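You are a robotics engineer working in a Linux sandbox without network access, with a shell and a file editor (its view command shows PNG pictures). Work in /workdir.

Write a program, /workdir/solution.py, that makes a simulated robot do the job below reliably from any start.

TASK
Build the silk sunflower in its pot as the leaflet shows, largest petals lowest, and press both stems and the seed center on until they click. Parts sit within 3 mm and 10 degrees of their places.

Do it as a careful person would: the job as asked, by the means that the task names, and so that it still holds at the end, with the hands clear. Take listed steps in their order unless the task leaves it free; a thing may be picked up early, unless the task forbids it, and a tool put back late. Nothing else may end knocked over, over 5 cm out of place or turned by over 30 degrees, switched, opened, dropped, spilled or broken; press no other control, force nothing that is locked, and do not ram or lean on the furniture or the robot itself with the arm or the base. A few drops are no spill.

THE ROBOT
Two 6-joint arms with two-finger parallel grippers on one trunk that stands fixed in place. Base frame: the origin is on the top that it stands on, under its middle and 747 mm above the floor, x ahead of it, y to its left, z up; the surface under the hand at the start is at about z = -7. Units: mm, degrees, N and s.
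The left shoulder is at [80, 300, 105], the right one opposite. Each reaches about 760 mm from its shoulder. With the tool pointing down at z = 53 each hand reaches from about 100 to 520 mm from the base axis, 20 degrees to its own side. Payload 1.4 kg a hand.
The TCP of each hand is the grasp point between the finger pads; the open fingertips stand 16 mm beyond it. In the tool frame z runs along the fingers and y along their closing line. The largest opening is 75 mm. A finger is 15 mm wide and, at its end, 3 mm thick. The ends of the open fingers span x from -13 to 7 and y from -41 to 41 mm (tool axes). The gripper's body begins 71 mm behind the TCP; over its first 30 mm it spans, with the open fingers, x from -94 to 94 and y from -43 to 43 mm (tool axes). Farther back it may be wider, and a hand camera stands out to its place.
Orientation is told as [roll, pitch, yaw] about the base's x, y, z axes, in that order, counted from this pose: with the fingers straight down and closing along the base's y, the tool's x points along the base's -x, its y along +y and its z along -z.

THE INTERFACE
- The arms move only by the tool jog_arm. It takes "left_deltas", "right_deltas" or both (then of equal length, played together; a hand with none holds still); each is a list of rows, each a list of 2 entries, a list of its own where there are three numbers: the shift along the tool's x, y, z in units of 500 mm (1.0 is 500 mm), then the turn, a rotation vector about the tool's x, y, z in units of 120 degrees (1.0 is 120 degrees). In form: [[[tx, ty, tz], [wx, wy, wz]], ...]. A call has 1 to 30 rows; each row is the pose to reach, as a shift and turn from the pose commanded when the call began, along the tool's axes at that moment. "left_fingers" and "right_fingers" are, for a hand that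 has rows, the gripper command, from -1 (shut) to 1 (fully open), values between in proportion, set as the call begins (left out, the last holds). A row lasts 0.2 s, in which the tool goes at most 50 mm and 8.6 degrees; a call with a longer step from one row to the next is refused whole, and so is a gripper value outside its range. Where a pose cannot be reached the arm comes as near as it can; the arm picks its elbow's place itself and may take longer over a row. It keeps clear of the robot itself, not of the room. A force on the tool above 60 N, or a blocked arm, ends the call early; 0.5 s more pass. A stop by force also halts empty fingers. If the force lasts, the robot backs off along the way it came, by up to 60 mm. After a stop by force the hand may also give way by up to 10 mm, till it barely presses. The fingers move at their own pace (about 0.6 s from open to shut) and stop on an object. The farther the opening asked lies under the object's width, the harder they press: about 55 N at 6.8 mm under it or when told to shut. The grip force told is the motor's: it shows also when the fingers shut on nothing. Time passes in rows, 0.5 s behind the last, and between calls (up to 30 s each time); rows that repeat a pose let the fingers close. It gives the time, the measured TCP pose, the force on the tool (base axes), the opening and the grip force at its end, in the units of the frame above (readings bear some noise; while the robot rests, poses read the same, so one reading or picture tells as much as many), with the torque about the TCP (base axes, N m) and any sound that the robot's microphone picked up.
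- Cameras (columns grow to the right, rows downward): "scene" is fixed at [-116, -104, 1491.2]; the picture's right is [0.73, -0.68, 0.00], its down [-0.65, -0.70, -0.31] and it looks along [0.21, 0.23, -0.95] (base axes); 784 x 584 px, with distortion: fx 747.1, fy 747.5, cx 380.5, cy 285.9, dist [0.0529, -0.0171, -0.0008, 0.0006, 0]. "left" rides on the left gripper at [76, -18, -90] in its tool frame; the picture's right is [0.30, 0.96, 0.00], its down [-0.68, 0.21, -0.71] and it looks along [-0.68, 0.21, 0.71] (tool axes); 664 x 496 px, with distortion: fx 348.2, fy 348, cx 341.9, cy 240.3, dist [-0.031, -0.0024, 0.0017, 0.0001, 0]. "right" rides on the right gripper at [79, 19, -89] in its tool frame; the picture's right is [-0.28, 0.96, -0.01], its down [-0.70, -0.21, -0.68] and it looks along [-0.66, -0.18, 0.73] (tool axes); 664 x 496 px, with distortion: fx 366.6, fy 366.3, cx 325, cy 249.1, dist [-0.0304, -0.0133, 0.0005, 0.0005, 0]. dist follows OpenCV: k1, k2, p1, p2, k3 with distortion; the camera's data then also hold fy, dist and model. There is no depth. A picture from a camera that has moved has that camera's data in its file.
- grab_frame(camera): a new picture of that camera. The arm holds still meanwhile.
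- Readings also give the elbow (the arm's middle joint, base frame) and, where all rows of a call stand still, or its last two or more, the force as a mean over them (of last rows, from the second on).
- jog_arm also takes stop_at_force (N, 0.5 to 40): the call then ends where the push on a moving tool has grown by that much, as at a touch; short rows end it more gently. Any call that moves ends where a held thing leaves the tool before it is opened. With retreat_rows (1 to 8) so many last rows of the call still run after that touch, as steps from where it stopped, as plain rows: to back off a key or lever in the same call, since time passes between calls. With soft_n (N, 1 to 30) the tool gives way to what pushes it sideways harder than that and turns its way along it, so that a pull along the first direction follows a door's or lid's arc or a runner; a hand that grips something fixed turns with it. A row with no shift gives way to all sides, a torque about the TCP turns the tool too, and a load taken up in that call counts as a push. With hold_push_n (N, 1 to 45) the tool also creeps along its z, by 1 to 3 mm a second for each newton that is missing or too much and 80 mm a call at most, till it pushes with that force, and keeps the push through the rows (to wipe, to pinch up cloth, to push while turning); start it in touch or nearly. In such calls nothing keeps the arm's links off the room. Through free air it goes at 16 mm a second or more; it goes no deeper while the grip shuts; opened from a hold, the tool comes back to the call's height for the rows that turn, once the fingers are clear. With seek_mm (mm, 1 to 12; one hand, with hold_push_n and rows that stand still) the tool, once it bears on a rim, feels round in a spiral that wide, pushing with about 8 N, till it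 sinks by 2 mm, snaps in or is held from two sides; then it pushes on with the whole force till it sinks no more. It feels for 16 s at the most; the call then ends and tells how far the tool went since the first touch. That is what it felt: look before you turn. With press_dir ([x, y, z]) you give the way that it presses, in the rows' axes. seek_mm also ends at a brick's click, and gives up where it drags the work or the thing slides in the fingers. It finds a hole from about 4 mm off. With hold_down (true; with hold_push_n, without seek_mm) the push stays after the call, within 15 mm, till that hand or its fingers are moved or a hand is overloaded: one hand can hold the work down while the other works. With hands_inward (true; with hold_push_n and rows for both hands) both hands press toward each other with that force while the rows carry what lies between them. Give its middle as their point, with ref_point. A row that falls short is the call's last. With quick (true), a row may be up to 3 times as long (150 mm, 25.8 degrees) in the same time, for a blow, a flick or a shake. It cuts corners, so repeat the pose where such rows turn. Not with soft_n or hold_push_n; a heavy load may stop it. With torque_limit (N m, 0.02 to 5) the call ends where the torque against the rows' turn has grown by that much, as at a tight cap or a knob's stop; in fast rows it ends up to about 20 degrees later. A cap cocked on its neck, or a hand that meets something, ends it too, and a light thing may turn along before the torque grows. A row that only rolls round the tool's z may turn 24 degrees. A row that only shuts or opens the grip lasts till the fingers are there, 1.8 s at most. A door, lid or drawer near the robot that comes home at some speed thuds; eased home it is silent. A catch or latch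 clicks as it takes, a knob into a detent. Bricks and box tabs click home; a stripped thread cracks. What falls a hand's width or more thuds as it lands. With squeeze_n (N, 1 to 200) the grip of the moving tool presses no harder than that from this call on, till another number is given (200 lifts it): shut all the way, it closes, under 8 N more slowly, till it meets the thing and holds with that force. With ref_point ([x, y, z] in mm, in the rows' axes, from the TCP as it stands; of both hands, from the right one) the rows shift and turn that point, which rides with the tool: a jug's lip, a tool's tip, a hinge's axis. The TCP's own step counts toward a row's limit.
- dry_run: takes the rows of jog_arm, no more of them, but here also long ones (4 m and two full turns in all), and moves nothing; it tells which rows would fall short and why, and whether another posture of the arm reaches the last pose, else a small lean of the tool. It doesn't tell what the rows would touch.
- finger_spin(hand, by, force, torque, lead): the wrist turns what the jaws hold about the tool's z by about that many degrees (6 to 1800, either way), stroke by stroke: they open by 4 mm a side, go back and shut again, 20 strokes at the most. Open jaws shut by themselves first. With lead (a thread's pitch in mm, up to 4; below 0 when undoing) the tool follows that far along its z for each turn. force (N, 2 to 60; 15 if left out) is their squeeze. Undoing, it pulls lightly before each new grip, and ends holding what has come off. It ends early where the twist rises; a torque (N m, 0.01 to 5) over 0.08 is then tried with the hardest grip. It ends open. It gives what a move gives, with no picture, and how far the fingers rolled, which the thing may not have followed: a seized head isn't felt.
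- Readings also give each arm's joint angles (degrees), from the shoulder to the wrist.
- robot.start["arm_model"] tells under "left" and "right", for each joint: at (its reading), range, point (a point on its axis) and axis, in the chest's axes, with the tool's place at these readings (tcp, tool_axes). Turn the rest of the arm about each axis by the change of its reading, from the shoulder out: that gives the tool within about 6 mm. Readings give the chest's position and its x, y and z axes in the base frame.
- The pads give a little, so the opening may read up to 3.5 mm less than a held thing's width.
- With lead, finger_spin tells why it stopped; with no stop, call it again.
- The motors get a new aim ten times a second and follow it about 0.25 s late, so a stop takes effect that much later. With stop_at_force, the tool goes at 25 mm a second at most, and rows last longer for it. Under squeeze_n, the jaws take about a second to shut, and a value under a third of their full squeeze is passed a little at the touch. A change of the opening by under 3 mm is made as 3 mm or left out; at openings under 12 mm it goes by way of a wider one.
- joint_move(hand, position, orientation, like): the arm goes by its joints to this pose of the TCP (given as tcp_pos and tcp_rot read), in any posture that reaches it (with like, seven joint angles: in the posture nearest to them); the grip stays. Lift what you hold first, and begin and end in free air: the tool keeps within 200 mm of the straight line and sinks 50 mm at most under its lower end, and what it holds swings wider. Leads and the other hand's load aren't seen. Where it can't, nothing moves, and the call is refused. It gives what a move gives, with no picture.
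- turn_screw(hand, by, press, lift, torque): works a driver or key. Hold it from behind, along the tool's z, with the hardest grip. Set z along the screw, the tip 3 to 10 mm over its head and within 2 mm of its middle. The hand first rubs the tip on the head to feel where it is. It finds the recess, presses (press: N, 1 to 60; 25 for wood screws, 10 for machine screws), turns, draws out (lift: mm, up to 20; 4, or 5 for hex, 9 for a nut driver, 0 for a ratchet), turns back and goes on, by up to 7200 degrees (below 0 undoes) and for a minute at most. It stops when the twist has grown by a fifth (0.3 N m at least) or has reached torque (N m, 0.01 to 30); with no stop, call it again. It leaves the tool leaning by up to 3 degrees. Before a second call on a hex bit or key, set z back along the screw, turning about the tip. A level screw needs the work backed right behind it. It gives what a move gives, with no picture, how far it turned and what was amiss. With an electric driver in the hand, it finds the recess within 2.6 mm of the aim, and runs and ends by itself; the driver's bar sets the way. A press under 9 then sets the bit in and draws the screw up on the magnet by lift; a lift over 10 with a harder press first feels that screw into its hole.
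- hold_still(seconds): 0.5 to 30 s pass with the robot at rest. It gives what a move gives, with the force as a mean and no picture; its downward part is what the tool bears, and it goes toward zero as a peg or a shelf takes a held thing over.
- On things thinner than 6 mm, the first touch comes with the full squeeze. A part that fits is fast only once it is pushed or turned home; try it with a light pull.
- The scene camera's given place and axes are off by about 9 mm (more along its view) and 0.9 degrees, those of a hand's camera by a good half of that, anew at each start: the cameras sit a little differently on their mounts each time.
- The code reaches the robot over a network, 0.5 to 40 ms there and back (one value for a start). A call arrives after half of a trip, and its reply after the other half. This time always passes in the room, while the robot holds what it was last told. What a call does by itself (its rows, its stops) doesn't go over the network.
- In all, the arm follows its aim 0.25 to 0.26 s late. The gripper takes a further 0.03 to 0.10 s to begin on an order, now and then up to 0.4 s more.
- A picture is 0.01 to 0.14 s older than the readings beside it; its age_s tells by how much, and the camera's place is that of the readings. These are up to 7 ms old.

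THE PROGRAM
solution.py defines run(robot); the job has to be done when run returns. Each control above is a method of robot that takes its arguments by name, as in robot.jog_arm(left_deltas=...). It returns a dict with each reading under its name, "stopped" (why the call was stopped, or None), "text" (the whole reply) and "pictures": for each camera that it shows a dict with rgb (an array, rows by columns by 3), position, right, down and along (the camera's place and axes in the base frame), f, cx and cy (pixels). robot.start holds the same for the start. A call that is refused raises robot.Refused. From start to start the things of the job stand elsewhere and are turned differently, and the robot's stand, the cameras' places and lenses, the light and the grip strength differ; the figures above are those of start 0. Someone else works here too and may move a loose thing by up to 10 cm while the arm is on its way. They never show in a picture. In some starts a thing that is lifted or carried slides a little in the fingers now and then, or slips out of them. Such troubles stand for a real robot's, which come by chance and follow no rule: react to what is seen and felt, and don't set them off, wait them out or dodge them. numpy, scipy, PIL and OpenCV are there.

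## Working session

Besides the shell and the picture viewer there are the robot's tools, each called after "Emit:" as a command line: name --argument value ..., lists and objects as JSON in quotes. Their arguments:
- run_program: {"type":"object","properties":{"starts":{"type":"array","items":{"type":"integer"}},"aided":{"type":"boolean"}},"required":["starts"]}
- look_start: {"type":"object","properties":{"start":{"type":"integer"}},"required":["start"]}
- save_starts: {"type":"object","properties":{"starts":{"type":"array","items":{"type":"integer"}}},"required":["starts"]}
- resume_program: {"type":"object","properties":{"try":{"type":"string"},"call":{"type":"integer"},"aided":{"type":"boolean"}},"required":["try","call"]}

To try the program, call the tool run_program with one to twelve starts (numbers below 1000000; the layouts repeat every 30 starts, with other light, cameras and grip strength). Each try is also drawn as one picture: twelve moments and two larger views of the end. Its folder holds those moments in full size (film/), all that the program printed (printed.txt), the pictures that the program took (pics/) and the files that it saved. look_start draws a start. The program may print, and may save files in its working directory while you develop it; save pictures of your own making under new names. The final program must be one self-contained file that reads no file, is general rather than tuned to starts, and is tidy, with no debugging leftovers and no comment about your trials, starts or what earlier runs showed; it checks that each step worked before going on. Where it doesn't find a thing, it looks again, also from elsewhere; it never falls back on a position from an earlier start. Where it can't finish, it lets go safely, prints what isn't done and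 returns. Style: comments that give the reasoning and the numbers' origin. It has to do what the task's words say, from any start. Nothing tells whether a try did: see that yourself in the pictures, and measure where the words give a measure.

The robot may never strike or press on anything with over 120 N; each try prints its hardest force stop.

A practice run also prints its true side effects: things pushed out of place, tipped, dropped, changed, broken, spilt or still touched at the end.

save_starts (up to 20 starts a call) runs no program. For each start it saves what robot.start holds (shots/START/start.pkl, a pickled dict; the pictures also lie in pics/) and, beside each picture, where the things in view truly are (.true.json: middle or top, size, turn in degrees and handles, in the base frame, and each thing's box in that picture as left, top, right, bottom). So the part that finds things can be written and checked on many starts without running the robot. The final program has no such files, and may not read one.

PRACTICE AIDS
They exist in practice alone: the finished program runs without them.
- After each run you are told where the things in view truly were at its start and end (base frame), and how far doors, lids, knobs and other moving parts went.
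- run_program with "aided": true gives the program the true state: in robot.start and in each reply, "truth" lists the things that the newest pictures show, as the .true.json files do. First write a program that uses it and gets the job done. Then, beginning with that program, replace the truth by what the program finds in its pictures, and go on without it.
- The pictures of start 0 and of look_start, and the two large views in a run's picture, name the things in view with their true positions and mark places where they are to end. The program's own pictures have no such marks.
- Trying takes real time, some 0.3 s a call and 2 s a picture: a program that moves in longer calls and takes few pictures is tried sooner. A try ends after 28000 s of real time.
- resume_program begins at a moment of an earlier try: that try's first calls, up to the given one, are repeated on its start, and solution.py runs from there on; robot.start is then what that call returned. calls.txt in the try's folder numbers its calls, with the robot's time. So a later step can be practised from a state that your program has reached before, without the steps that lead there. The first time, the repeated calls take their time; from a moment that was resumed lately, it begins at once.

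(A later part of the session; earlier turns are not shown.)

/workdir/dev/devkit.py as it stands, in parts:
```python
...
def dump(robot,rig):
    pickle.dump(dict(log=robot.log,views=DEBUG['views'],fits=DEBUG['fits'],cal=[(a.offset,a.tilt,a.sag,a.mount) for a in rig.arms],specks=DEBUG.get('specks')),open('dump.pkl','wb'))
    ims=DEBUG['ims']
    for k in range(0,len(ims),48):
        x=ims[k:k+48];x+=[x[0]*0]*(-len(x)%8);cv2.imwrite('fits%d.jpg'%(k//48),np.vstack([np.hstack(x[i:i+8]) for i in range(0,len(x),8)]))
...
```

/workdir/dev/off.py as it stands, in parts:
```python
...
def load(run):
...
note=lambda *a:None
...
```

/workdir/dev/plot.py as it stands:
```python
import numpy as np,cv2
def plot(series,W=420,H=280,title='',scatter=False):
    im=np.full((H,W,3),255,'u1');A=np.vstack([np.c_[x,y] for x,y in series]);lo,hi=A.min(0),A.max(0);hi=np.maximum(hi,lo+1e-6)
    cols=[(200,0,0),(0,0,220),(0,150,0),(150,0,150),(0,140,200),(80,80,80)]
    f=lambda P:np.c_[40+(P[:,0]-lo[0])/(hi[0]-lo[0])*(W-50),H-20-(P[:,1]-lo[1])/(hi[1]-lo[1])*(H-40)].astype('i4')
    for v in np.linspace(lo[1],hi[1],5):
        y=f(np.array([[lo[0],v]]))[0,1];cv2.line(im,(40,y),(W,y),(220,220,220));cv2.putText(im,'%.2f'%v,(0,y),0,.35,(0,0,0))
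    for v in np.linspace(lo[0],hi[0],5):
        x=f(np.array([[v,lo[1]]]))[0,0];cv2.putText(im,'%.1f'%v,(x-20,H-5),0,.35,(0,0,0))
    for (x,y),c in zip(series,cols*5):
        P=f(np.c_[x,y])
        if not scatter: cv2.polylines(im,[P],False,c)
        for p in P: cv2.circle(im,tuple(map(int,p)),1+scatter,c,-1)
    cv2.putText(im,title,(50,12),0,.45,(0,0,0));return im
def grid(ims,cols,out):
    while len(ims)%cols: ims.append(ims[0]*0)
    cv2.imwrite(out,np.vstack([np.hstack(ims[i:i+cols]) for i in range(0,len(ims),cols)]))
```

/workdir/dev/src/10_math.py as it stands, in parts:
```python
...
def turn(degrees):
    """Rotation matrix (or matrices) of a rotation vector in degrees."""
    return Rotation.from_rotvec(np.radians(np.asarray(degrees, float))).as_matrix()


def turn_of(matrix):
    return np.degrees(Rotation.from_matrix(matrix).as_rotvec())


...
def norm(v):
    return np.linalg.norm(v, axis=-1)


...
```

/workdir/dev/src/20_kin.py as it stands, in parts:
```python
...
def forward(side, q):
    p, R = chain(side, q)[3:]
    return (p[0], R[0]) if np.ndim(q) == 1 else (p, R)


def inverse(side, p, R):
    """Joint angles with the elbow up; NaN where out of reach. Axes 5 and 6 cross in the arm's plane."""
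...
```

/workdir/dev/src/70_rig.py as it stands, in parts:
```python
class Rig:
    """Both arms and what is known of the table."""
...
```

```bash
cd /workdir && cat dev/e9.py dev/build.sh dev/ed.py; cat dev/off.py; wc -l dev/devkit.py; ls runs | tail -20
```

```text
_run,_Rig,_advance,_first=run,Rig,advance,first_look
RESUME=None
def run(robot):
    np.set_printoptions(suppress=True,precision=2,linewidth=200)
    robot=Tap(robot);hook(robot);G=globals();snaps={}
    if RESUME:
        rig=thaw(pickle.load(open('/workdir/runs/%s/snaps.pkl'%RESUME[0],'rb'))[RESUME[1]],robot);robot.n=RESUME[1];robot.log+=[('x',{},{},'')]*robot.n;G['first_look']=lambda rig:None
        robot.log[0]=pickle.load(open('/workdir/runs/%s/dump.pkl'%RESUME[0],'rb'))['log'][0]
    else: rig=_Rig(robot)
    def adv(rig):
        if len(rig.flower)<len(ORDER): snaps[robot.n]=freeze(rig);note('@%d'%robot.n);_advance(rig)
    G['Rig']=lambda robot:rig;G['advance']=adv
    try: _run(robot);verdict(robot)
    except Exception: traceback.print_exc(limit=-3)
    finally: dump(robot,rig);pickle.dump(snaps,open('snaps.pkl','wb'))
#!/bin/bash
cd /workdir; cat dev/devkit.py dev/src/[1-8]*.py $1 > solution.py
import glob
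def sub(f,a,b,n=1):
    f=f if '/' in f else glob.glob('/workdir/dev/src/%s*'%f)[0]
    s=open(f).read();assert a in s,(f,a);open(f,'w').write(s.replace(a,b,n))
def cut(f,a,b,new):
    """replace from a up to (not including) b; b None = to the end"""
    f=f if '/' in f else glob.glob('/workdir/dev/src/%s*'%f)[0]
    s=open(f).read();i=s.index(a);j=len(s) if b is None else s.index(b,i+1);open(f,'w').write(s[:i]+new+s[j:])
"""offline helpers: load the sources and replay a log"""
import glob,sys,os,types
sys.path.insert(0,'/workdir/dev')
for f in ['/workdir/dev/devkit.py']+sorted(glob.glob('/workdir/dev/src/[1-8]*.py')): exec(compile(open(f).read(),f,'exec'))
from plot import plot,grid
np.set_printoptions(suppress=True,precision=2,linewidth=220)
def replay(run):
    log=pickle.load(open(run+'/log.pkl','rb'))
    rig=Rig(types.SimpleNamespace(start=log[0][2])); views=[]
    for k,(name,kw,rep,tag) in enumerate(log):
        if name=='grab_frame':
            c=kw['camera'];v=View(rep['pictures'][c],None if c=='scene' else rig.arms[list(SIDES).index(c)]);v.tag=tag;v.call=k;v.truth=rep.get('truth');views.append(v)
            if c!='scene': v.fused=v.arm.reading.copy()
        elif 'left_tcp_pos' in rep:
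            rig.note(rep)
            for a in rig.arms:
                if a.name+'_deltas' in kw:
                    p0,R0=a.command;poses=[(p0+R0@np.array(t)*500,R0@turn(np.array(w)*120)) for t,w in kw[a.name+'_deltas']]
                    J=inverse(a.side,*map(np.array,zip(*poses)))
                    for q in J: a.play=np.where(np.abs(J[-1]-q)>1.5,PLAY*np.sign(q-J[-1]),a.play)
                    p,R=poses[-1];p1,R1=forward(a.side,a.reading);a.command=p+.1*(p1-p),turn(.1*turn_of(R1@R.T))@R
    return rig,views,log

def cached(run):
    """replayed and calibrated old-format run"""
    f=run+'/cal.pkl';rig,V,log=replay(run)
    if os.path.exists(f): st=pickle.load(open(f,'rb'))
    else:
        pts=calibrate(rig.arms,[v for v in V if v.tag=='cal']);print(run,np.median(DEBUG['err']).round(3),DEBUG['x'][:,12:].ravel())
        st=[(a.offset,a.tilt,a.sag,a.mount) for a in rig.arms],pts;pickle.dump(st,open(f,'wb'))
    for a,x in zip(rig.arms,st[0]): a.offset,a.tilt,a.sag,a.mount=x
    for v in V:
        if v.arm: v.relocate()
    rig.specks=st[1]
    return rig,V,log[0][2]['truth']
RUNS=[os.path.dirname(f) for f in sorted(glob.glob('/workdir/runs/01[01]*/ba.pkl'))]

def load(run):
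    d=pickle.load(open(run+'/dump.pkl','rb'));rig=Rig(types.SimpleNamespace(start=d['log'][0][2]));V=[]
    for a,x in zip(rig.arms,d['cal']): a.offset,a.tilt,a.sag,a.mount=x
    for r in d['views']:
        a=r['arm'] and rig.arms[list(SIDES).index(r['arm'])]
        if a: a.play,a.width=r['play'],r['width']
        v=View(dict(r['picture'],rgb=cv2.imread(run+'/v%03d.png'%len(V))[...,::-1]),a);v.index=len(V);v.tag,v.call=r['tag'],r['call'];V.append(v)
    return rig,V,d

def track(run,first,last,spot=(0,0,10),step=1):
    """print the tool's way between two calls"""
    rig,V,d=load(run)
    for a in rig.arms: a.play=np.zeros(6)
    for k,(name,kw,rep,tag) in enumerate(d['log']):
        if 'left_tcp_pos' not in rep or k==0: continue
        rig.note(rep)
        for a in rig.arms:
            if a.name+'_deltas' in kw:
                p0,R0=a.command;t,w=kw[a.name+'_deltas'][-1];a.command=p0+R0@np.array(t)*500,R0@turn(np.array(w)*120)
                if len(kw[a.name+'_deltas'])>8:
                    (p,R),(p1,R1)=a.command,forward(a.side,a.reading);a.command=p+.1*(p1-p),turn(.1*turn_of(R1@R.T))@R
                if first<=k<=last and k%step==0: print(k,a.name[0],a.point(np.array(spot,float)).round(1),'lag',a.lag.round(1),'F',a.force,'w',a.width)

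def show(run,calls,out='viz/a.jpg',cols=3,k=.8,cam=None):
    """pictures taken at these calls (or in ranges), upright"""
    d=pickle.load(open(run+'/dump.pkl','rb'));ims=[]
    for i,r in enumerate(d['views']):
        if any(r['call']==c if np.isscalar(c) else c[0]<=r['call']<=c[1] for c in calls):
            im=cv2.imread(run+'/v%03d.png'%i);im=np.ascontiguousarray(im[::-1,::-1]) if r['arm'] else cv2.resize(im,(664,496))
            cv2.putText(im,'%s %d'%(run[-7:],r['call']),(4,20),0,.7,(0,0,255),2);ims.append(cv2.resize(im,None,fx=k,fy=k,interpolation=cv2.INTER_AREA))
    return ims
def sheet(ims,cols=3,out='viz/a.jpg'):
    ims=list(ims)+[ims[0]*0]*(-len(ims)%cols);cv2.imwrite(out,np.vstack([np.hstack(ims[i:i+cols]) for i in range(0,len(ims),cols)]))

def truths(run):
    d=pickle.load(open(run+'/dump.pkl','rb'))
    return [(k,rep['truth']) for k,(name,kw,rep,tag) in enumerate(d['log']) if rep.get('truth')]
def history(run,key,first=0,last=99999,tol=1.0):
    """print a thing's true place whenever it changes"""
    old={}
    for k,T in truths(run):
        for t in T:
            if key in t['name'] and first<=k<=last:
                x=np.r_[t['centre'],t['yaw']];n=t.get('id',t['name'])
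                if all(np.abs(x-o).max()>tol for o in old.get(n,[])[-2:]): print(k,t['name'][:14],t['centre'],t['size'],t['yaw'],t.get('foot_top_z'));old.setdefault(n,[]).append(x)

def held_history(run,tol=1.6):
    """true place of whatever is between the fingers, in the tool frame (as read), when it changes"""
    rig,V,d=load(run);old=None
    for k,(name,kw,rep,tag) in enumerate(d['log']):
        if 'left_tcp_pos' not in rep or k==0 or not rep.get('truth'): continue
        rig.note(rep)
        for a in rig.arms:
            if rep[a.name+'_grasp_force']>8 and a.width>3:
                p,R=a.pose;t=min(rep['truth'],key=lambda t:norm(t['centre']-p)*(1 if old and t['name']==old[0] else 3));x=(t['centre']-p)@R
                yield k,t,x,R,a.width,rep[a.name+'_grasp_force'];old=(t['name'],x)
def fitims(run,ids):
    out=[]
    for i in ids:
        im=cv2.imread(run+'/fits%d.jpg'%(i//48));j=i%48;out.append(im[j//8*200:j//8*200+200,j%8*200:j%8*200+200])
    return out

class Stop(Exception): pass
class NoRobot:
    Refused=KeyError;n=0
    def __getattr__(s,n):
        def f(**kw): raise Stop(n)
        return f
def snap(run,call=None):
    S=pickle.load(open('runs/'+run+'/snaps.pkl','rb'));return thaw(S[max(k for k in S if call is None or k<=call)],NoRobot())
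def why(arm,q,hand=None,without=()):
    """the nearest things to a posture"""
    rig=arm.rig;hand=arm.hand() if hand is None else hand;m,r=arm_balls(arm,q,hand);m=m[0];c=len(hand);o=rig.other(arm);om,orr=o.balls(o.q)
    N=[('stand%d'%i,s) for i,s in enumerate(STAND)]+[('guard%d'%i,s) for i,s in enumerate(GUARD)]+list(rig.fixed.items())+[('other',Balls(om,orr+12))]+[(t.kind.name,s) for t in rig.loose+rig.flower+rig.unchecked if t not in without for s in t.solids()]+list(zip(('table','wall'),rig.bounds(without)))
    L=[((s.distance(m)-r).min(),n,(s.distance(m)-r).argmin()) for n,s in N]+[((norm(m[:c,None]-m[None,-5:])-r[:c,None]-r[-5:]).min(),'own',0),(Post(arm.foot,85,60,170).distance(m[0])-r[0],'camshoulder',0)]
    return ' '.join('%s#%d:%.0f'%(n,b,g) for g,n,b in sorted(L)[:4])
note=lambda *a:None

def cmdtrack(run,first,last):
    """commanded against read tool place"""
    d=pickle.load(open('runs/'+run+'/dump.pkl','rb'));rig=Rig(types.SimpleNamespace(start=d['log'][0][2]))
    for k,(name,kw,rep,tag) in enumerate(d['log']):
        if 'left_tcp_pos' not in rep or k==0: continue
        rig.note(rep)
        for a in rig.arms:
            if a.name+'_deltas' in kw:
                p0,R0=a.command;rows=kw[a.name+'_deltas'];t,w=rows[-1];a.command=p0+R0@np.array(t)*500,R0@turn(np.array(w)*120);dp=a.command[0]-p0
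                if len(rows)>8:
                    (p,R),(p1,R1)=a.command,forward(a.side,a.reading);a.command=p+.1*(p1-p),turn(.1*turn_of(R1@R.T))@R
                if first<=k<=last: print(k,len(rows),'dcmd',dp.round(1),'cz %.1f'%a.command[0][2],forward(a.side,a.reading)[0].round(1),'q',a.reading[1:4].round(1),'lag',a.lag[1:4].round(1),'F',a.force)
92 dev/devkit.py
028_start7
028_start8
029_start12
029_start13
029_start20
029_start24
029_start26
029_start27
029_start3
029_start5
030_start1
030_start14
030_start15
030_start16
030_start17
030_start18
030_start2
030_start20
030_start21
030_start24
```

```bash
cd /workdir && cat dev/src/62_edges.py; cat dev/devkit.py
```

```text
# ---------------------------------------------------------------------------------------------
# Measuring: a model's edges are drawn into the pictures and moved until they lie on real edges.
# ---------------------------------------------------------------------------------------------
# How much a colour looks like a kind of surface. Only differences across an edge are used, so
# the cameras' colour casts do not matter.
def green(c):
    return (2 * c[..., 1] - c[..., 0] - c[..., 2]) / (c.sum(-1) + 30) * 2


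def pure_green(c):
    return (c[..., 1] - c[..., 0]) / (c.sum(-1) + 30) * 4


def red(c):
    return (c[..., 0] - c[..., 1]) / (c.sum(-1) + 30) * 2


def dark(c):
    return -np.log(c.sum(-1) + 30)


class Edges:
    """Points on a model's edges, with a direction that points outward in the picture.

    `tint` tells what the inner side should look like; None stands for any change of colour.
    """

    def __init__(self, points, tangents, outward, tint):
        self.points, self.tangents, self.outward, self.tint = points, tangents, outward, tint

    def keep(self, chosen):
        return Edges(self.points[chosen], self.tangents[chosen], self.outward[chosen], self.tint)

    def drawn(self, view, p, R):
        """Pixels and their outward normals."""
        points = p + self.points @ R.T
        pixels = view.pixels(points)
        normals = unit(view.pixels(points + 0.2 * self.tangents @ R.T) - pixels)[:, ::-1] * [1, -1]
        side = ((view.pixels(points + 0.2 * self.outward @ R.T) - pixels) * normals).sum(1, keepdims=True)
        return pixels, normals * np.where(side < 0, -1, 1)


def colours_at(view, pixels):
    flat = pixels.reshape(len(pixels), -1, 2).astype(np.float32)
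    return cv2.remap(view.smooth, flat, None, cv2.INTER_LINEAR,
                     borderMode=cv2.BORDER_REPLICATE).reshape(pixels.shape[:-1] + (3,))


def edge_strength(view, pixels, normals, tint):
    """From 0 to 1: how clear an edge of the right kind runs through these pixels."""
    inner, before, behind, outer = (colours_at(view, pixels + k * normals) for k in (-2.0, -0.8, 0.8, 2.0))
    step = norm(before - behind) / np.sqrt(before.mean(-1) + behind.mean(-1) + 30)
    strength = step / (step + 1.0)
    if tint is not None:
        strength = strength * np.clip((tint(inner) - tint(outer)) / 0.08, 0, 1)
    return strength * view.inside(pixels, 3)


def best_shift(view, drawn, reach):
    """The shift of the whole drawing (pixels) that puts most of it on edges."""
    best = np.zeros(2)
    for spacing, count in ((2.0, int(reach / 2) + 1), (0.7, 3)):
        steps = np.arange(-count, count + 1) * spacing
        shifts = best + np.stack(np.meshgrid(steps, steps), -1).reshape(-1, 2)
        score = sum(edge_strength(view, pixels[::2, None] + shifts, normals[::2, None], tint).sum(0)
                    for pixels, normals, tint in drawn)
        best = shifts[np.argmax(score * (1 - 0.1 * (norm(shifts) / reach) ** 2))]
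    return best


def nearest_edges(view, pixels, normals, tint, reach):
    """For each point: the way along its normal to the edge (pixels), and that edge's strength."""
    steps = np.arange(-reach - 0.5, reach + 0.6, 0.5)
    spots = pixels[:, None] + steps[:, None] * normals[:, None]
    along = normals[:, None, ::-1] * [1, -1]
    strength = np.mean([edge_strength(view, spots + k * along, normals[:, None], tint) for k in (-1, 0, 1)], 0)
    peaks = strength[:, 1:-1] * (strength[:, 1:-1] >= np.maximum(strength[:, :-2], strength[:, 2:]))
    peak = (peaks * (1 - 0.3 * (steps[1:-1] / reach) ** 2)).argmax(1)
    a, b, c = (strength[np.arange(len(peak)), peak + k] for k in range(3))
    fine = np.clip(0.5 * (a - c) / np.minimum(a - 2 * b + c, -1e-6), -1, 1)
    return steps[peak + 1] + 0.5 * fine, peaks[np.arange(len(peak)), peak]


class Fit:
    """Where a model was found: place, axes and size, and the share and number of its edge points seen."""

    def __init__(self, p, R, scale, shares=(0.0,), hits=0):
        self.p, self.R, self.scale, self.shares, self.hits = p, R, scale, shares, hits
        self.share = min(shares)


def fit_model(model, views, p, R, scale, spread, search=0.0, slack=0.35, about=None):
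    """Fit a model's pose to all views at once.

    `spread` is how far the guess may be off: three shifts (mm), three turns about its own axes
    (degrees), and the scale. `about` gives another pivot for the turns and other axes for the shifts.
    `search` (mm) first slides the drawing over each picture.
    `slack` (mm) is how far each picture may be off on its own, for the play in the gears.
    """
    pivot, axes = about or (p, np.eye(3))

    def pose(x):
        turned = R @ turn(x[3:6])
        return pivot + axes @ x[:3] + turned @ R.T @ (p - pivot), turned * (scale + x[6])

    # Behind the pose come, for each view: its shift, and how much blur swells or shrinks things.
    zooms = [view.zoom(p) for view in views]
    spreads = np.r_[np.maximum(spread, 1e-4), np.ravel([[slack * z + 1e-3] * 2 + [0.3] * 2 for z in zooms])]
    x = np.zeros(len(spreads))
    for reach in (4.0, 3.0, 2.0, 2.0, 1.5):
        rows, misfits, weights, shares, hits = [], [], [], [], 0
        here = pose(x)
        for k, view in enumerate(views):
            groups = [edges.keep(view.shows(here[0] + edges.points @ here[1].T))
                      for edges in model.edges(np.linalg.solve(here[1], view.place - here[0]))]
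            groups = [edges for edges in groups if len(edges.points)]
            drawn = [(*edges.drawn(view, *here), edges.tint) for edges in groups]
            own = slice(7 + 4 * k, 11 + 4 * k)
            shift = best_shift(view, drawn, search * zooms[k]) if search and drawn else x[own][:2]
            seen = []
            for edges, (pixels, normals, tint) in zip(groups, drawn):
                way, strength = nearest_edges(view, pixels + shift, normals, tint, reach)
                slope = np.zeros((len(way), len(x)))
                for i in range(7):
                    nudged = pose(x + 1e-3 * np.eye(len(x))[i])
                    slope[:, i] = ((view.pixels(nudged[0] + edges.points @ nudged[1].T) - pixels) * normals).sum(1) * 1e3
                slope[:, own] = np.c_[normals, np.tile([tint is dark, tint is not dark], (len(way), 1))]
                misfit = way + normals @ shift - slope[:, own] @ x[own]
                rows.append(slope)
                misfits.append(misfit)
                weights.append(np.clip((strength - 0.15) / 0.35, 0, 1))
                seen.append((strength > 0.25) & (np.abs(misfit) < 0.9))
            shares.append(sum(map(np.sum, seen)) / max(sum(map(len, seen)), 30))
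            hits += sum(map(np.sum, seen))
        if not rows:
            return Fit(p, R, scale)
        slope, misfit, weight = np.vstack(rows), np.concatenate(misfits), np.concatenate(weights)
        change, tolerance = np.zeros(len(x)), np.geomspace(30 if search else reach, 0.35 * reach, 6)
        for limit in tolerance:
            # Neighbouring points share their errors, so each counts as good to about a pixel.
            w = weight / (1 + ((misfit - slope @ change) / limit) ** 2) ** 2
            normal = slope.T @ (w[:, None] * slope) + np.diag(spreads ** -2.0)
            change = np.linalg.solve(normal, slope.T @ (w * misfit) - x / spreads ** 2)
        x, search = x + change, 0.0
    DEBUG.update(fitx=x)
    return Fit(pose(x)[0], R @ turn(x[3:6]), scale + x[6], shares, hits)


class Round:
    """A turned part: its profile as (radius, height) from the middle of its top, downward."""

    def __init__(self, profile, tint, rims=(), lowest=-np.inf, spacing=1.0):
        self.profile, self.tint, self.spacing = np.array(profile, float), tint, spacing
        self.rims = rims  # circles on its top: radius, height, tint of the inner side, arc (degrees)
        self.lowest = lowest  # the outline is not looked for below this height

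    def above(self, lowest):
        return Round(self.profile, self.tint, self.rims, max(lowest, self.lowest), self.spacing)

    def covers(self, eye, points):
        """Whether the lines from the eye through the points meet the part."""
        tall = np.diff(self.profile[:, 1]) < 0
        (r0, z0), (r1, z1) = self.profile[:-1][tall].T, self.profile[1:][tall].T
        rays = points - eye
        run = rays[:, None, :2] / np.where(np.abs(rays[:, 2]) < 1e-3, 1e-3, rays[:, 2])[:, None, None]
        start, change = eye[:2] + run * (z0 - eye[2])[:, None], run * (z1 - z0)[:, None]
        a, b = (change ** 2).sum(2) - (r1 - r0) ** 2, (start * change).sum(2) - r0 * (r1 - r0)
        c, u = (start ** 2).sum(2) - r0 ** 2, np.clip(-b / np.maximum(a, 1e-9), 0, 1)
        return (np.minimum(np.minimum(c, a + 2 * b + c), (a * u + 2 * b) * u + c) < 0).any(1)

    def circle(self, eye, radius, z, arc=(0, 180)):
        angles = np.linspace(-180, 180, max(int(6.3 * radius / self.spacing), 30), endpoint=False)
        angles = angles[(np.abs(angles) >= arc[0]) & (np.abs(angles) <= arc[1])] + bearing_of(eye)
        return radius * level(angles) + z * UP, level(angles + 90), level(angles)

    def edges(self, eye):
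        parts = [self.circle(eye, r, z)[:2] for r, z in self.profile]
        for (r0, z0), (r1, z1) in zip(self.profile, self.profile[1:]):
            if z0 - z1 > 3:
                cosine = (r0 + (r1 - r0) * (eye[2] - z0) / (z1 - z0)) / max(norm(eye[:2]), 1e-3)
                shares = np.linspace(0, 1, int((z0 - z1) / self.spacing) + 2)[1:-1, None]
                for sign in (1, -1) if abs(cosine) < 1 else ():
                    out = level(bearing_of(eye) + sign * np.degrees(np.arccos(cosine)))
                    top, bottom = r0 * out + z0 * UP, r1 * out + z1 * UP
                    parts.append((top + shares * (bottom - top), np.tile(unit(bottom - top), (len(shares), 1))))
        points, tangents = (np.vstack(column) for column in zip(*parts))
        across = unit(np.cross(tangents, points - eye))
        one, other = self.covers(eye, points + 0.1 * across), self.covers(eye, points - 0.1 * across)
        outline = Edges(points, tangents, np.where(one[:, None], -across, across), self.tint)
        return ([outline.keep((one != other) & (points[:, 2] > self.lowest))]
                + [Edges(*self.circle(eye, r, z, arc), tint) for r, z, tint, arc in self.rims if eye[2] > z + 5])
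import pickle, json, time, os, traceback
DEBUG = {}
import builtins
def note(*a):
    with open('notes.txt','a') as f: builtins.print(*a,file=f)
SAID={}
def say(*a):
    k=str(a[:2])[:70] if not str(a[0]).startswith('   [') else str(a[1])[:40];SAID[k]=SAID.get(k,0)+1
    if SAID[k]<3: builtins.print(' '.join(map(str,a))[:170])
class Tap:
    """records every call"""
    def __init__(s, robot): s.r=robot; s.start=robot.start; s.Refused=robot.Refused; s.n=0; s.tag=''; s.log=[('start',{},robot.start,'')]; s.truth={}
    def __getattr__(s, name):
        f=getattr(s.r,name)
        def call(**kw):
            rep=f(**kw); s.n+=1; s.log.append((name,kw,{k:v for k,v in rep.items() if k!='pictures'},s.tag))
            extra=[l for l in rep['text'].split('\n') if name=='jog_arm' and not l.startswith(('t:','left_','right_','chest','left joints','right joints','stops so far'))]
            if extra: (note if extra==['heard: snap'] else print)('   [%d]'%s.n,extra)
            return rep
        return call
KK={'planter':'POT','lower':'LOWER','upper':'UPPER','bow':'BOW','silk leaf':'LEAF','calyx':'CALYX','large':'LARGE','middle':'MIDDLE','small':'SMALL','seed':'SEED'}
def truth_refind(rig,th,shift):
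    for a in rig.arms: rig.use(a)
    T=rig.robot.grab_frame(camera='scene')['truth'];k=th.kind;s=rig.scale;c=[]
    for t in T:
        if any(n in t['name'] and globals()[v] is k for n,v in KK.items()):
            R=turn([0,0,t['yaw']]);c.append((at_height(t['centre'],th.p[2])-(40*s*R[:,0] if k is LEAF else -15.5*s*R[:,1] if k is BOW else 0)+shift*[1,1,0],R))
    th.p,th.R=min(c,key=lambda x:norm(x[0]-th.p))
def truth_things(rig):
    T=rig.robot.start['truth']; pot=[t for t in T if 'planter' in t['name']][0];rig.table=pot['foot_top_z'][0]+2;s=pot['size'][0]/100
    K={'planter':POT,'lower':LOWER,'upper':UPPER,'bow':BOW,'silk leaf':LEAF,'calyx':CALYX,'large':LARGE,'middle':MIDDLE,'small':SMALL,'seed':SEED}
    for t in T:
        c=np.array(t['centre']);sz=np.array(t['size']);R=turn([0,0,t['yaw']])
        if t['name']=='leaflet':
            rig.fixed['leaflet']=Box(c-R[:,1]*32,R@turn([-27,0,0]),[sz[0]/2+15,20,sz[2]*.57]);rig.fixed['back']=Box(c+R[:,1]*32,R@turn([27,0,0]),[sz[0]/2+15,20,sz[2]*.57])
        elif t['name']=='stem block': rig.loose.append(Thing(BLOCK,at_height(c,rig.table+34*s),R,s))
        for n,k in K.items():
            if n in t['name']:
                p=at_height(c,rig.table+k.tall*s)-(40*s*R[:,0] if k is LEAF else -15.5*s*R[:,1] if k is BOW else 0)
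                (rig.flower if k is POT else rig.loose).append(Thing(k,p,R,s))
def overlay(v,model,f,half=None,k=3,size=240,centre=None):
    R=f.R*f.scale;c=v.pixels(f.p if centre is None else centre);half=half or size/k/2;k=size/half/2
    M=np.array([[-k,0,size/2+k*c[0]],[0,-k,size/2+k*c[1]]]) if v.arm else np.array([[k,0,size/2-k*c[0]],[0,k,size/2-k*c[1]]])
    im=cv2.warpAffine(np.ascontiguousarray(v.rgb[...,::-1]),M,(size,size),flags=cv2.INTER_CUBIC);im=(255*(im/255.)**.8).astype('u1')
    for e in model.edges(np.linalg.solve(R,v.place-f.p)):
        if not len(e.points): continue
        e=e.keep(v.shows(f.p+e.points@R.T))
        if not len(e.points): continue
        px,n=e.drawn(v,f.p,R);w,s=nearest_edges(v,px,n,e.tint,2.)
        for a,g in zip(px,s):
            a=M@np.r_[a,1];cv2.circle(im,(int(a[0]*16),int(a[1]*16)),10,(255,255,255) if g>.25 else (255,0,255),-1,shift=4)
    cv2.putText(im,' '.join('%.2f'%s for s in f.shares),(2,12),0,.4,(0,0,255))
    return im
def hook(robot):
    """log fits and views"""
    G=globals();G['print']=lambda *a:(str(a[0]).endswith(' is on.') or str(a[0]).startswith('   blocked') or say(*a),note(*a));fm=G['fit_model'];DEBUG.update(ims=[],views=[],fits=[])
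    def fit(model,views,p,R,scale,spread,*a,**k):
        f=fm(model,views,p,R,scale,spread,*a,**k);v=views[-1];low=max(model.lowest,model.profile[-1,1]);big=max(model.profile[:,0].max()*1.5,-low*.65,20)
        im=overlay(v,model,f,half=big*v.zoom(f.p),centre=f.p+f.R[:,2]*low/2,size=200);cv2.putText(im,'%d:%d'%(len(DEBUG['ims']),robot.n),(2,196),0,.4,(0,0,255));DEBUG['ims'].append(im)
        DEBUG['fits'].append((robot.n,[x.index for x in views],p,R,scale,spread,a,k,model.profile,model.lowest))
        note('      fit#%d [%d]'%(len(DEBUG['ims'])-1,robot.n),'shares',np.round(f.shares,2),'moved',(f.p-p).round(2),'turn',turn_of(R.T@f.R).round(1),'scale %.3f'%f.scale);return f
    G['fit_model']=fit;init=View.__init__
    def vinit(s,picture,arm=None):
        init(s,picture,arm);s.index=len(DEBUG['views']);cv2.imwrite('v%03d.png'%s.index,s.rgb[...,::-1]);DEBUG['views'].append(dict(picture={k:v for k,v in picture.items() if k!='rgb'},arm=arm and arm.name,play=arm and s.play,width=arm and s.width,call=robot.n,tag=robot.tag))
    View.__init__=vinit;sp=G['spot']
    def spot2(view,*a):
        L=sp(view,*a)
        note('   spot v%d %s'%(view.index,view.arm.name[0] if view.arm else 'S'),' '.join('%s(%.0f,%.0f)%.2f/%.1f'%(t.thing.kind.name[:5],*t.thing.p[:2],t.score,t.whole) for t in L));return L
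    G['spot']=spot2
def dump(robot,rig):
    pickle.dump(dict(log=robot.log,views=DEBUG['views'],fits=DEBUG['fits'],cal=[(a.offset,a.tilt,a.sag,a.mount) for a in rig.arms],specks=DEBUG.get('specks')),open('dump.pkl','wb'))
    ims=DEBUG['ims']
    for k in range(0,len(ims),48):
        x=ims[k:k+48];x+=[x[0]*0]*(-len(x)%8);cv2.imwrite('fits%d.jpg'%(k//48),np.vstack([np.hstack(x[i:i+8]) for i in range(0,len(x),8)]))
import io
def _named():
    return {n:v for n,v in globals().items() if isinstance(v,(Kind,type)) or callable(v) and getattr(v,'__globals__',None) is globals()}
def freeze(rig):
    ids={id(v):n for n,v in _named().items() if n not in('Rig','_Rig')};ids[id(rig.robot)]='@robot';ids[id(rig)]='@rig';f=io.BytesIO()
    class P(pickle.Pickler):
        def persistent_id(s,o): return '@none' if isinstance(o,list) and o and isinstance(o[0],View) else ids.get(id(o))
    P(f).dump(rig.__dict__);return f.getvalue()
def thaw(data,robot):
    C=globals().get('_Rig',Rig);rig=C.__new__(C);N=dict(_named(),**{'@robot':robot,'@rig':rig})
    class U(pickle.Unpickler):
        def persistent_load(s,n): return [] if n=='@none' else N[n]
    rig.__dict__=U(io.BytesIO(data)).load();return rig
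def verdict(robot):
    """compact summary of the true end state (aided only)"""
    if 'truth' not in robot.start: return
    T=robot.grab_frame(camera='scene')['truth'];pot=[t for t in T if 'planter' in t['name']][0];s=pot['size'][0]/100;c=np.array(pot['centre']);bow=[t['yaw'] for t in T if 'bow' in t['name']]+[0]
    builtins.print('TRUE',' '.join('%s %.0f/%.0f/%s%s'%([v for n,v in KK.items() if n in t['name']][0][:3],(t['centre'][2]-c[2])/s,norm((t['centre']-c)[:2]),t['tilt'],'/%.0f'%wrap(t['yaw']-bow[0]) if 'silk' in t['name'] else '') for t in T if any(n in t['name'] for n in KK) and t is not pot),'cpu %.0f'%time.process_time())
```

```bash
cd /workdir && grep -v "fit#\|spot v" runs/030_start24/notes.txt | tail -120 | cut -c1-200 | head -100
```

```text
   entered (0, 0) [ 0.3 -0.5 -4.8] 410
   entered (0, 0) [ 0.3  0.3 -5.9] 422
   down [2.7 0.2 1. ] [2.  1.2 8.5] clicks 0 442
@446
leaf: 2.2 mm high, 4 degrees askew, leans 5 450
The leaf is on.
@450
upper stem right score 6.9 lean 30 yaw -0
@479
   entered (0, 0) [-0.3  0.3 -5.1] 503
   down [3.  1.1 1.4] [2.  1.6 5.3] clicks 0 522
   press 4.0 [-0.1 -0.8  3.8] 0
   press 7.0 [ 0.2 -0.6  7.1] 0
   press 10.0 [0.4 0.3 9. ] 0
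   press 13.0 [ 0.8 -0.1 13.4] 0
   press 16.0 [-2.   0.1 15. ] 0
   press 19.0 [ 0.8  0.9 18.3] 0
   press 22.0 [ 1.1  0.5 19. ] 0
   press 25.0 [ 1.1 -1.7 24.1] 0
   [531] ['heard: snap']
   press 28.0 [ 3.3  1.  27. ] 1
@534
upper stem: 0.0 mm high, 0 degrees askew, leans 0 538
The upper stem is on.
@538
calyx right score 6.6 lean 35 yaw 30
@557
   entered (0, 0) [-0.5 -1.3 -5.7] 584
   down [ 0.3 -0.4 -0.1] [0.3 0.1 3. ] clicks 0 600
@604
calyx: -0.8 mm high, 0 degrees askew, leans 2 608
The calyx is on.
@608
large petal ring right score 6.2 lean 40 yaw 50
@626
   entered (0, 0) [-0.2 -0.2 -4.6] 654
   down [2.  0.4 1.3] [ 2.1 -1.9  7.1] clicks 0 690
@694
large petal ring: 1.4 mm high, 0 degrees askew, leans 1 698
The large petal ring is on.
@698
middle petal ring right score 3.7 lean 45 yaw 40
@720
   entered (0, 0) [-0.5 -0.2 -6. ] 744
   down [2.7 0.7 2.3] [ 1.5 -1.7  6.4] clicks 0 764
@768
middle petal ring: 2.8 mm high, 0 degrees askew, leans 2 772
The middle petal ring is on.
@772
small petal ring right score 6.6 lean 35 yaw -44
@798
   entered (0, 0) [ 0.3  0.4 -4.9] 820
   down [2.6 0.8 4.4] [1.7 0.3 6.7] clicks 0 835
@839
small petal ring: 4.4 mm high, 0 degrees askew, leans 2 843
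The small petal ring is on.
@843
seed center right score 2.9 lean 40 yaw 310
@862
   entered (0, 0) [-0.6 -0.  -5.6] 882
   down [1.8 0.5 1.2] [ 1.7 -0.4  7.7] clicks 0 909
   press 4.0 [0.4 0.1 4.9] 0
   press 7.0 [0.6 1.7 7.2] 0
   press 10.0 [1.6 1.1 8.2] 0
   press 13.0 [ 0.7  1.8 11.3] 0
   press 16.0 [ 1.3  0.6 15.9] 0
   press 19.0 [ 0.   0.  18.4] 0
   press 22.0 [ 0.   0.6 22.7] 0
   press 25.0 [-0.2  0.1 25. ] 0
   press 28.0 [ 0.2  1.2 28.3] 0
   press 31.0 [ 0.3 -0.5 30.4] 0
   press 34.0 [ 0.8  0.7 34.7] 0
   [921] ['stopped in row 5 (right hand): the arm was blocked; the commanded pose is now the measured one']
@924
seed center: 0.0 mm high, 0 degrees askew, leans 0 928
The seed center has not clicked.
@929
seed center: 0.0 mm high, 0 degrees askew, leans 0 933
The seed center has not clicked.
   down [0.2 0.3 0.1] [ 1.2 -2.4  1. ] clicks 0 953
   press 4.0 [-1.4  2.4  1.2] 0
   press 7.0 [-0.9  2.9  3.3] 0
   press 10.0 [-0.6  2.1  7.6] 0
   press 13.0 [-0.3  2.4 10.9] 0
   press 16.0 [ 1.  -0.7 15.6] 0
   press 19.0 [ 0.2 -0.2 18.5] 0
   press 22.0 [-0.9  1.  18.8] 0
   press 25.0 [ 0.4 -0.8 23.4] 0
   [962] ['stopped in row 5 (left hand): the arm was blocked; the commanded pose is now the measured one']
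@965
seed center: 0.0 mm high, 0 degrees askew, leans 0 969
The seed center has not clicked.
   down [-0.2 -0.  -0.2] [-0.8  1.3  0.3] clicks 0 985
   press 4.0 [ 0.1 -1.2  4.2] 0
   press 7.0 [-1.9  3.8  3.9] 0
   press 10.0 [ 0.2 -0.2 10.9] 0
   press 13.0 [-0.9  0.9 12.3] 0
   press 16.0 [ 0.7  0.2 17. ] 0
   press 19.0 [-1.6  3.1 16.3] 0
   press 22.0 [ 0.   1.  20.7] 0
```

```bash
cd /workdir && for r in runs/02[6-9]* runs/030*; do echo -n "$(basename $r): "; grep "   press" $r/notes.txt | awk '$NF>=1{printf "%s(%s) ", $2, $(NF-1)}'; echo; done 2>/dev/null | tr -d ']' ; df -h /workdir | tail -1
```

```text
026_start24: 
027_start24: 
028_start13: 
028_start20: 10.0(9.5) 
028_start24: 
028_start26: 
028_start3: 10.0(9.8) 
028_start5: 19.0(17.5) 
028_start7: 7.0() 34.0(32.3) 
028_start8: 28.0(25.2) 19.0(18.3) 13.0(13.4) 
029_start12: 22.0(20.4) 25.0(22.6) 28.0(24.2) 
029_start13: 22.0(20.3) 28.0(24.3) 4.0(4.1) 
029_start20: 7.0() 10.0(8.1) 
029_start24: 28.0(27.1) 31.0(30.3) 
029_start26: 13.0(12.2) 22.0(17.9) 
029_start27: 10.0(10.7) 34.0(30.5) 
029_start3: 10.0(9.5) 7.0(8.7) 7.0(7.5) 
029_start5: 16.0(16.8) 13.0(13.4) 13.0(13.3) 
030_start1: 13.0() 19.0(17.5) 34.0(29.3) 
030_start14: 
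030_start15: 16.0(14.1) 10.0(6.9) 34.0(30.7) 
030_start16: 7.0(4.9) 10.0(10.8) 19.0(18.9) 
030_start17: 34.0(29.9) 25.0(24.5) 22.0(18.7) 
030_start18: 31.0(30.1) 34.0(31.7) 37.0(30.7) 
030_start2: 19.0(17.4) 31.0(28.6) 
030_start20: 7.0(6.9) 10.0(9.2) 
030_start21: 28.0(25.4) 31.0(29.6) 40.0(36.3) 
030_start24: 28.0(27.8) 28.0() 
/dev/vda        252G  7.7G   74G  10% /
```

```bash
cd /workdir && cat > /tmp/b.py <<'E'
exec(open('dev/off.py').read())
for run in ['030_start24','030_start21','030_start18','030_start15','030_start1','029_start27','029_start24']:
    d=pickle.load(open('runs/'+run+'/dump.pkl','rb'));rig=Rig(types.SimpleNamespace(start=d['log'][0][2]));prev=None
    for k,(name,kw,rep,tag) in enumerate(d['log']):
        if 'left_tcp_pos' not in rep or k==0: continue
        before={a:a.reading.copy() for a in rig.arms}
        rig.note(rep)
        for a in rig.arms:
            if a.name+'_deltas' in kw:
                p0,R0=a.command;rows=kw[a.name+'_deltas'];t,w=rows[-1];a.command=p0+R0@np.array(t)*500,R0@turn(np.array(w)*120)
                if len(rows)>8 and a.force[2]<12:
                    (p,R),(p1,R1)=a.command,forward(a.side,a.reading);a.command=p+.1*(p1-p),turn(.1*turn_of(R1@R.T))@R
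                blocked='blocked' in rep['text']
                q=before[a] if blocked else a.reading
                p,R=forward(a.side,q)
                if blocked or ('snap' in rep['text'] and a.force[2]>28) or a.force[2]>33:
                    print(run,k,a.name[0],'BLOCK' if blocked else 'ok   ','dp %.0f dR %.0f'%(norm(a.command[0]-p),norm(turn_of(a.command[1]@R.T))),'lag',(inverse(a.side,*a.command)-q).round(1),'F',a.force[2],'q',q.round(0))
                if rep['stopped']: a.command=forward(a.side,a.reading)
E
python3 /tmp/b.py
```

```text
030_start24 920 r ok    dp 155 dR 41 lag [ 0.2  5.6  9.  26.8  0.7  0.1] F 34.7 q [ 20. -33. 117.  56.  85.  -8.]
030_start24 921 r BLOCK dp 166 dR 45 lag [-0.   6.1  9.8 29.1  0.9  0.1] F 3.5 q [ 20. -33. 117.  56.  85.  -8.]
030_start24 962 l BLOCK dp 198 dR 42 lag [ 0.  10.4  7.9 23.9 -0.6  0.1] F 0.8 q [67. 28. 60. 43. 91.  1.]
030_start24 995 l BLOCK dp 186 dR 41 lag [-0.  13.2  2.8 24.6 -0.6  0.3] F 1.6 q [67. 31. 55. 46. 90.  2.]
030_start24 1029 l BLOCK dp 179 dR 38 lag [-0.3 11.5  3.8 22.5 -0.3  0.2] F 0.9 q [67. 32. 55. 44. 91.  2.]
030_start21 548 r ok    dp 133 dR 33 lag [ 0.2  8.2  7.7 16.7  0.1  0.2] F 29.6 q [53.  6. 95. 50. 86. -5.]
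030_start21 928 r ok    dp 134 dR 36 lag [ 0.1  9.8  8.8 17.6 -1.5  0.3] F 33.8 q [53. 10. 80. 64. 91.  3.]
030_start21 929 r ok    dp 142 dR 39 lag [ 0.  10.6  9.4 18.9 -1.7  0.3] F 36.3 q [53. 10. 80. 64. 91.  3.]
030_start18 190 l ok    dp 57 dR 12 lag [ 0.1  5.   5.5  1.8  0.5 -0.1] F 30.1 q [ 32.  -8. 120.  54.  92.  13.]
030_start18 554 l ok    dp 84 dR 22 lag [-0.2  5.4  7.1  9.9  0.2 -0.3] F 31.7 q [ 32. -17. 110.  64.  90.   4.]
030_start18 901 l ok    dp 155 dR 42 lag [-0.2  6.   9.5 25.5 -6.8 -0.1] F 30.7 q [ 43. -31. 115.  56. 107.  19.]
030_start15 1023 r ok    dp 154 dR 41 lag [ 0.   8.1  8.8 24.   0.5  0.3] F 30.7 q [72. -7. 97. 53. 89. -0.]
030_start1 902 r ok    dp 128 dR 35 lag [-0.1  5.4  8.2 20.3  7.1 -0.2] F 29.3 q [ 63. -26. 110.  60.  71. -25.]
029_start27 923 l ok    dp 111 dR 30 lag [-0.1  7.8  7.7 14.2 -0.3 -0.1] F 30.5 q [76.  2. 86. 64. 91.  6.]
029_start24 547 r ok    dp 106 dR 28 lag [ 0.   4.5  7.6 15.9 -0.   0.1] F 30.3 q [ 22. -27. 119.  61.  87.  -6.]
```

```bash
cd /workdir && cat > /tmp/b.py <<'E'
exec(open('dev/off.py').read())
for run,ks in [('030_start24',[*range(917,923),*range(958,964),*range(991,997),*range(1025,1031)]),('030_start18',range(898,903))]:
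    d=pickle.load(open('runs/'+run+'/dump.pkl','rb'));rig=Rig(types.SimpleNamespace(start=d['log'][0][2]));prev=None
    for k,(name,kw,rep,tag) in enumerate(d['log']):
        if 'left_tcp_pos' not in rep or k==0: continue
        before={a:a.reading.copy() for a in rig.arms}
        rig.note(rep)
        for a in rig.arms:
            if a.name+'_deltas' in kw:
                p0,R0=a.command;rows=kw[a.name+'_deltas'];t,w=rows[-1];a.command=p0+R0@np.array(t)*500,R0@turn(np.array(w)*120)
                if len(rows)>8 and a.force[2]<12:
                    (p,R),(p1,R1)=a.command,forward(a.side,a.reading);a.command=p+.1*(p1-p),turn(.1*turn_of(R1@R.T))@R
                blocked='blocked' in rep['text']
                q=before[a] if blocked else a.reading
                p,R=forward(a.side,q)
                if k in ks:
                    print(k,a.name[0],len(rows),'BLOCK' if blocked else 'ok   ','t %.1f'%rep['t'],'step %.0f moved %.1f dp %.0f dR %.0f'%(norm(a.command[0]-p0),norm(forward(a.side,a.reading)[0]-forward(a.side,before[a])[0]),norm(a.command[0]-p),norm(turn_of(a.command[1]@R.T))),(a.command[0]-p).round(0),'lag',(inverse(a.side,*a.command)-q)[1:5].round(1),'F',a.force[2],'cz %.0f'%a.command[0][2])
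                if rep['stopped']: a.command=forward(a.side,a.reading)
E
python3 /tmp/b.py
```

```text
917 r 5 ok    t 1099.2 step 14 moved 0.8 dp 119 dR 31 [-90. -34. -69.] lag [ 4.1  6.7 19.9  0.6] F 25.0 cz 132
918 r 5 ok    t 1100.8 step 13 moved 0.6 dp 131 dR 34 [-102.  -39.  -73.] lag [ 4.6  7.4 22.2  0.7] F 28.3 cz 128
919 r 5 ok    t 1102.3 step 13 moved 0.5 dp 143 dR 38 [-113.  -43.  -76.] lag [ 5.2  8.2 24.4  0.9] F 30.4 cz 125
920 r 5 ok    t 1103.8 step 13 moved 1.5 dp 155 dR 41 [-126.  -47.  -77.] lag [ 5.6  9.  26.8  0.7] F 34.7 cz 123
921 r 5 BLOCK t 1105.7 step 13 moved 22.5 dp 166 dR 45 [-137.  -52.  -78.] lag [ 6.1  9.8 29.1  0.9] F 3.5 cz 122
922 r 5 ok    t 1107.2 step 0 moved 10.0 dp 10 dR 2 [8. 5. 5.] lag [ 0.3 -0.  -2.3 -0.5] F 1.13 cz 213
958 l 5 ok    t 1155.9 step 23 moved 1.2 dp 122 dR 25 [ -24.   54. -107.] lag [ 5.9  4.5 14.1 -0.3] F 15.6 cz 118
959 l 5 ok    t 1157.5 step 22 moved 3.5 dp 140 dR 29 [ -30.   66. -120.] lag [ 7.1  4.9 16.8 -0.4] F 18.5 cz 101
960 l 5 ok    t 1159.0 step 23 moved 3.4 dp 160 dR 33 [ -36.   81. -133.] lag [ 8.   6.  19.3 -0.4] F 18.8 cz 85
961 l 5 ok    t 1160.5 step 22 moved 3.8 dp 179 dR 37 [ -43.   95. -145.] lag [ 8.8  7.3 21.3 -0.5] F 23.4 cz 69
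962 l 5 BLOCK t 1162.6 step 20 moved 22.4 dp 198 dR 42 [ -49.  108. -159.] lag [10.4  7.9 23.9 -0.6] F 0.8 cz 55
963 l 5 ok    t 1164.1 step 0 moved 4.4 dp 4 dR 1 [ 1. -3.  3.] lag [ 0.   0.  -1.1 -0.1] F -0.07 cz 234
991 l 5 ok    t 1198.1 step 21 moved 2.5 dp 116 dR 23 [ -20.   47. -105.] lag [ 7.3  2.3 13.8 -0.2] F 16.3 cz 116
992 l 5 ok    t 1199.7 step 21 moved 2.5 dp 135 dR 28 [ -25.   58. -119.] lag [ 8.7  2.4 16.8 -0.4] F 20.7 cz 99
993 l 5 ok    t 1201.2 step 20 moved 5.7 dp 150 dR 32 [ -31.   71. -129.] lag [ 9.7  2.7 19.2 -0.6] F 22.8 cz 84
994 l 5 ok    t 1202.7 step 20 moved 1.3 dp 169 dR 36 [ -37.   82. -144.] lag [11.5  3.  21.6 -0.4] F 24.0 cz 68
995 l 5 BLOCK t 1204.8 step 18 moved 25.5 dp 186 dR 41 [ -42.   94. -155.] lag [13.2  2.8 24.6 -0.6] F 1.6 cz 56
996 l 5 ok    t 1206.3 step 0 moved 6.9 dp 7 dR 2 [ 2. -5.  4.] lag [-0.   0.  -1.7 -0. ] F -0.19 cz 234
1025 l 5 ok    t 1241.4 step 23 moved 1.5 dp 101 dR 20 [-15.  39. -92.] lag [ 6.2  1.8 12.  -0.1] F 15.6 cz 130
1026 l 5 ok    t 1243.0 step 22 moved 3.5 dp 120 dR 24 [ -20.   51. -107.] lag [ 7.3  2.3 14.6 -0.2] F 17.4 cz 111
1027 l 5 ok    t 1244.5 step 23 moved 1.5 dp 141 dR 29 [ -25.   63. -123.] lag [ 9.1  2.2 17.8 -0.1] F 22.8 cz 94
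1028 l 5 ok    t 1246.0 step 22 moved 6.1 dp 157 dR 33 [ -32.   77. -133.] lag [ 9.5  3.4 20.  -0.2] F 24.1 cz 78
1029 l 5 BLOCK t 1248.1 step 22 moved 24.5 dp 179 dR 38 [ -37.   89. -150.] lag [11.5  3.8 22.5 -0.3] F 0.9 cz 61
1030 l 5 ok    t 1249.6 step 0 moved 6.1 dp 6 dR 1 [ 2. -4.  4.] lag [ 0.1 -0.  -1.5 -0. ] F 0.33 cz 233
898 l 5 ok    t 1142.2 step 12 moved 0.6 dp 123 dR 32 [-79.  54. -77.] lag [ 4.5  7.3 19.6 -5. ] F 25.2 cz 133
899 l 5 ok    t 1143.7 step 12 moved 0.9 dp 134 dR 35 [-89.  60. -80.] lag [ 5.   8.  21.6 -5.7] F 29.0 cz 129
900 l 5 ok    t 1145.3 step 12 moved 0.7 dp 145 dR 38 [-98.  67. -84.] lag [ 5.6  8.7 23.6 -6.2] F 29.8 cz 125
901 l 5 ok    t 1146.8 step 12 moved 1.0 dp 155 dR 42 [-107.   73.  -85.] lag [ 6.   9.5 25.5 -6.8] F 30.7 cz 123
902 l 18 ok    t 1150.9 step 156 moved 11.5 dp 10 dR 3 [-4.  2. -9.] lag [ 0.3  0.9  0.7 -1.1] F 3.6 cz 209
```

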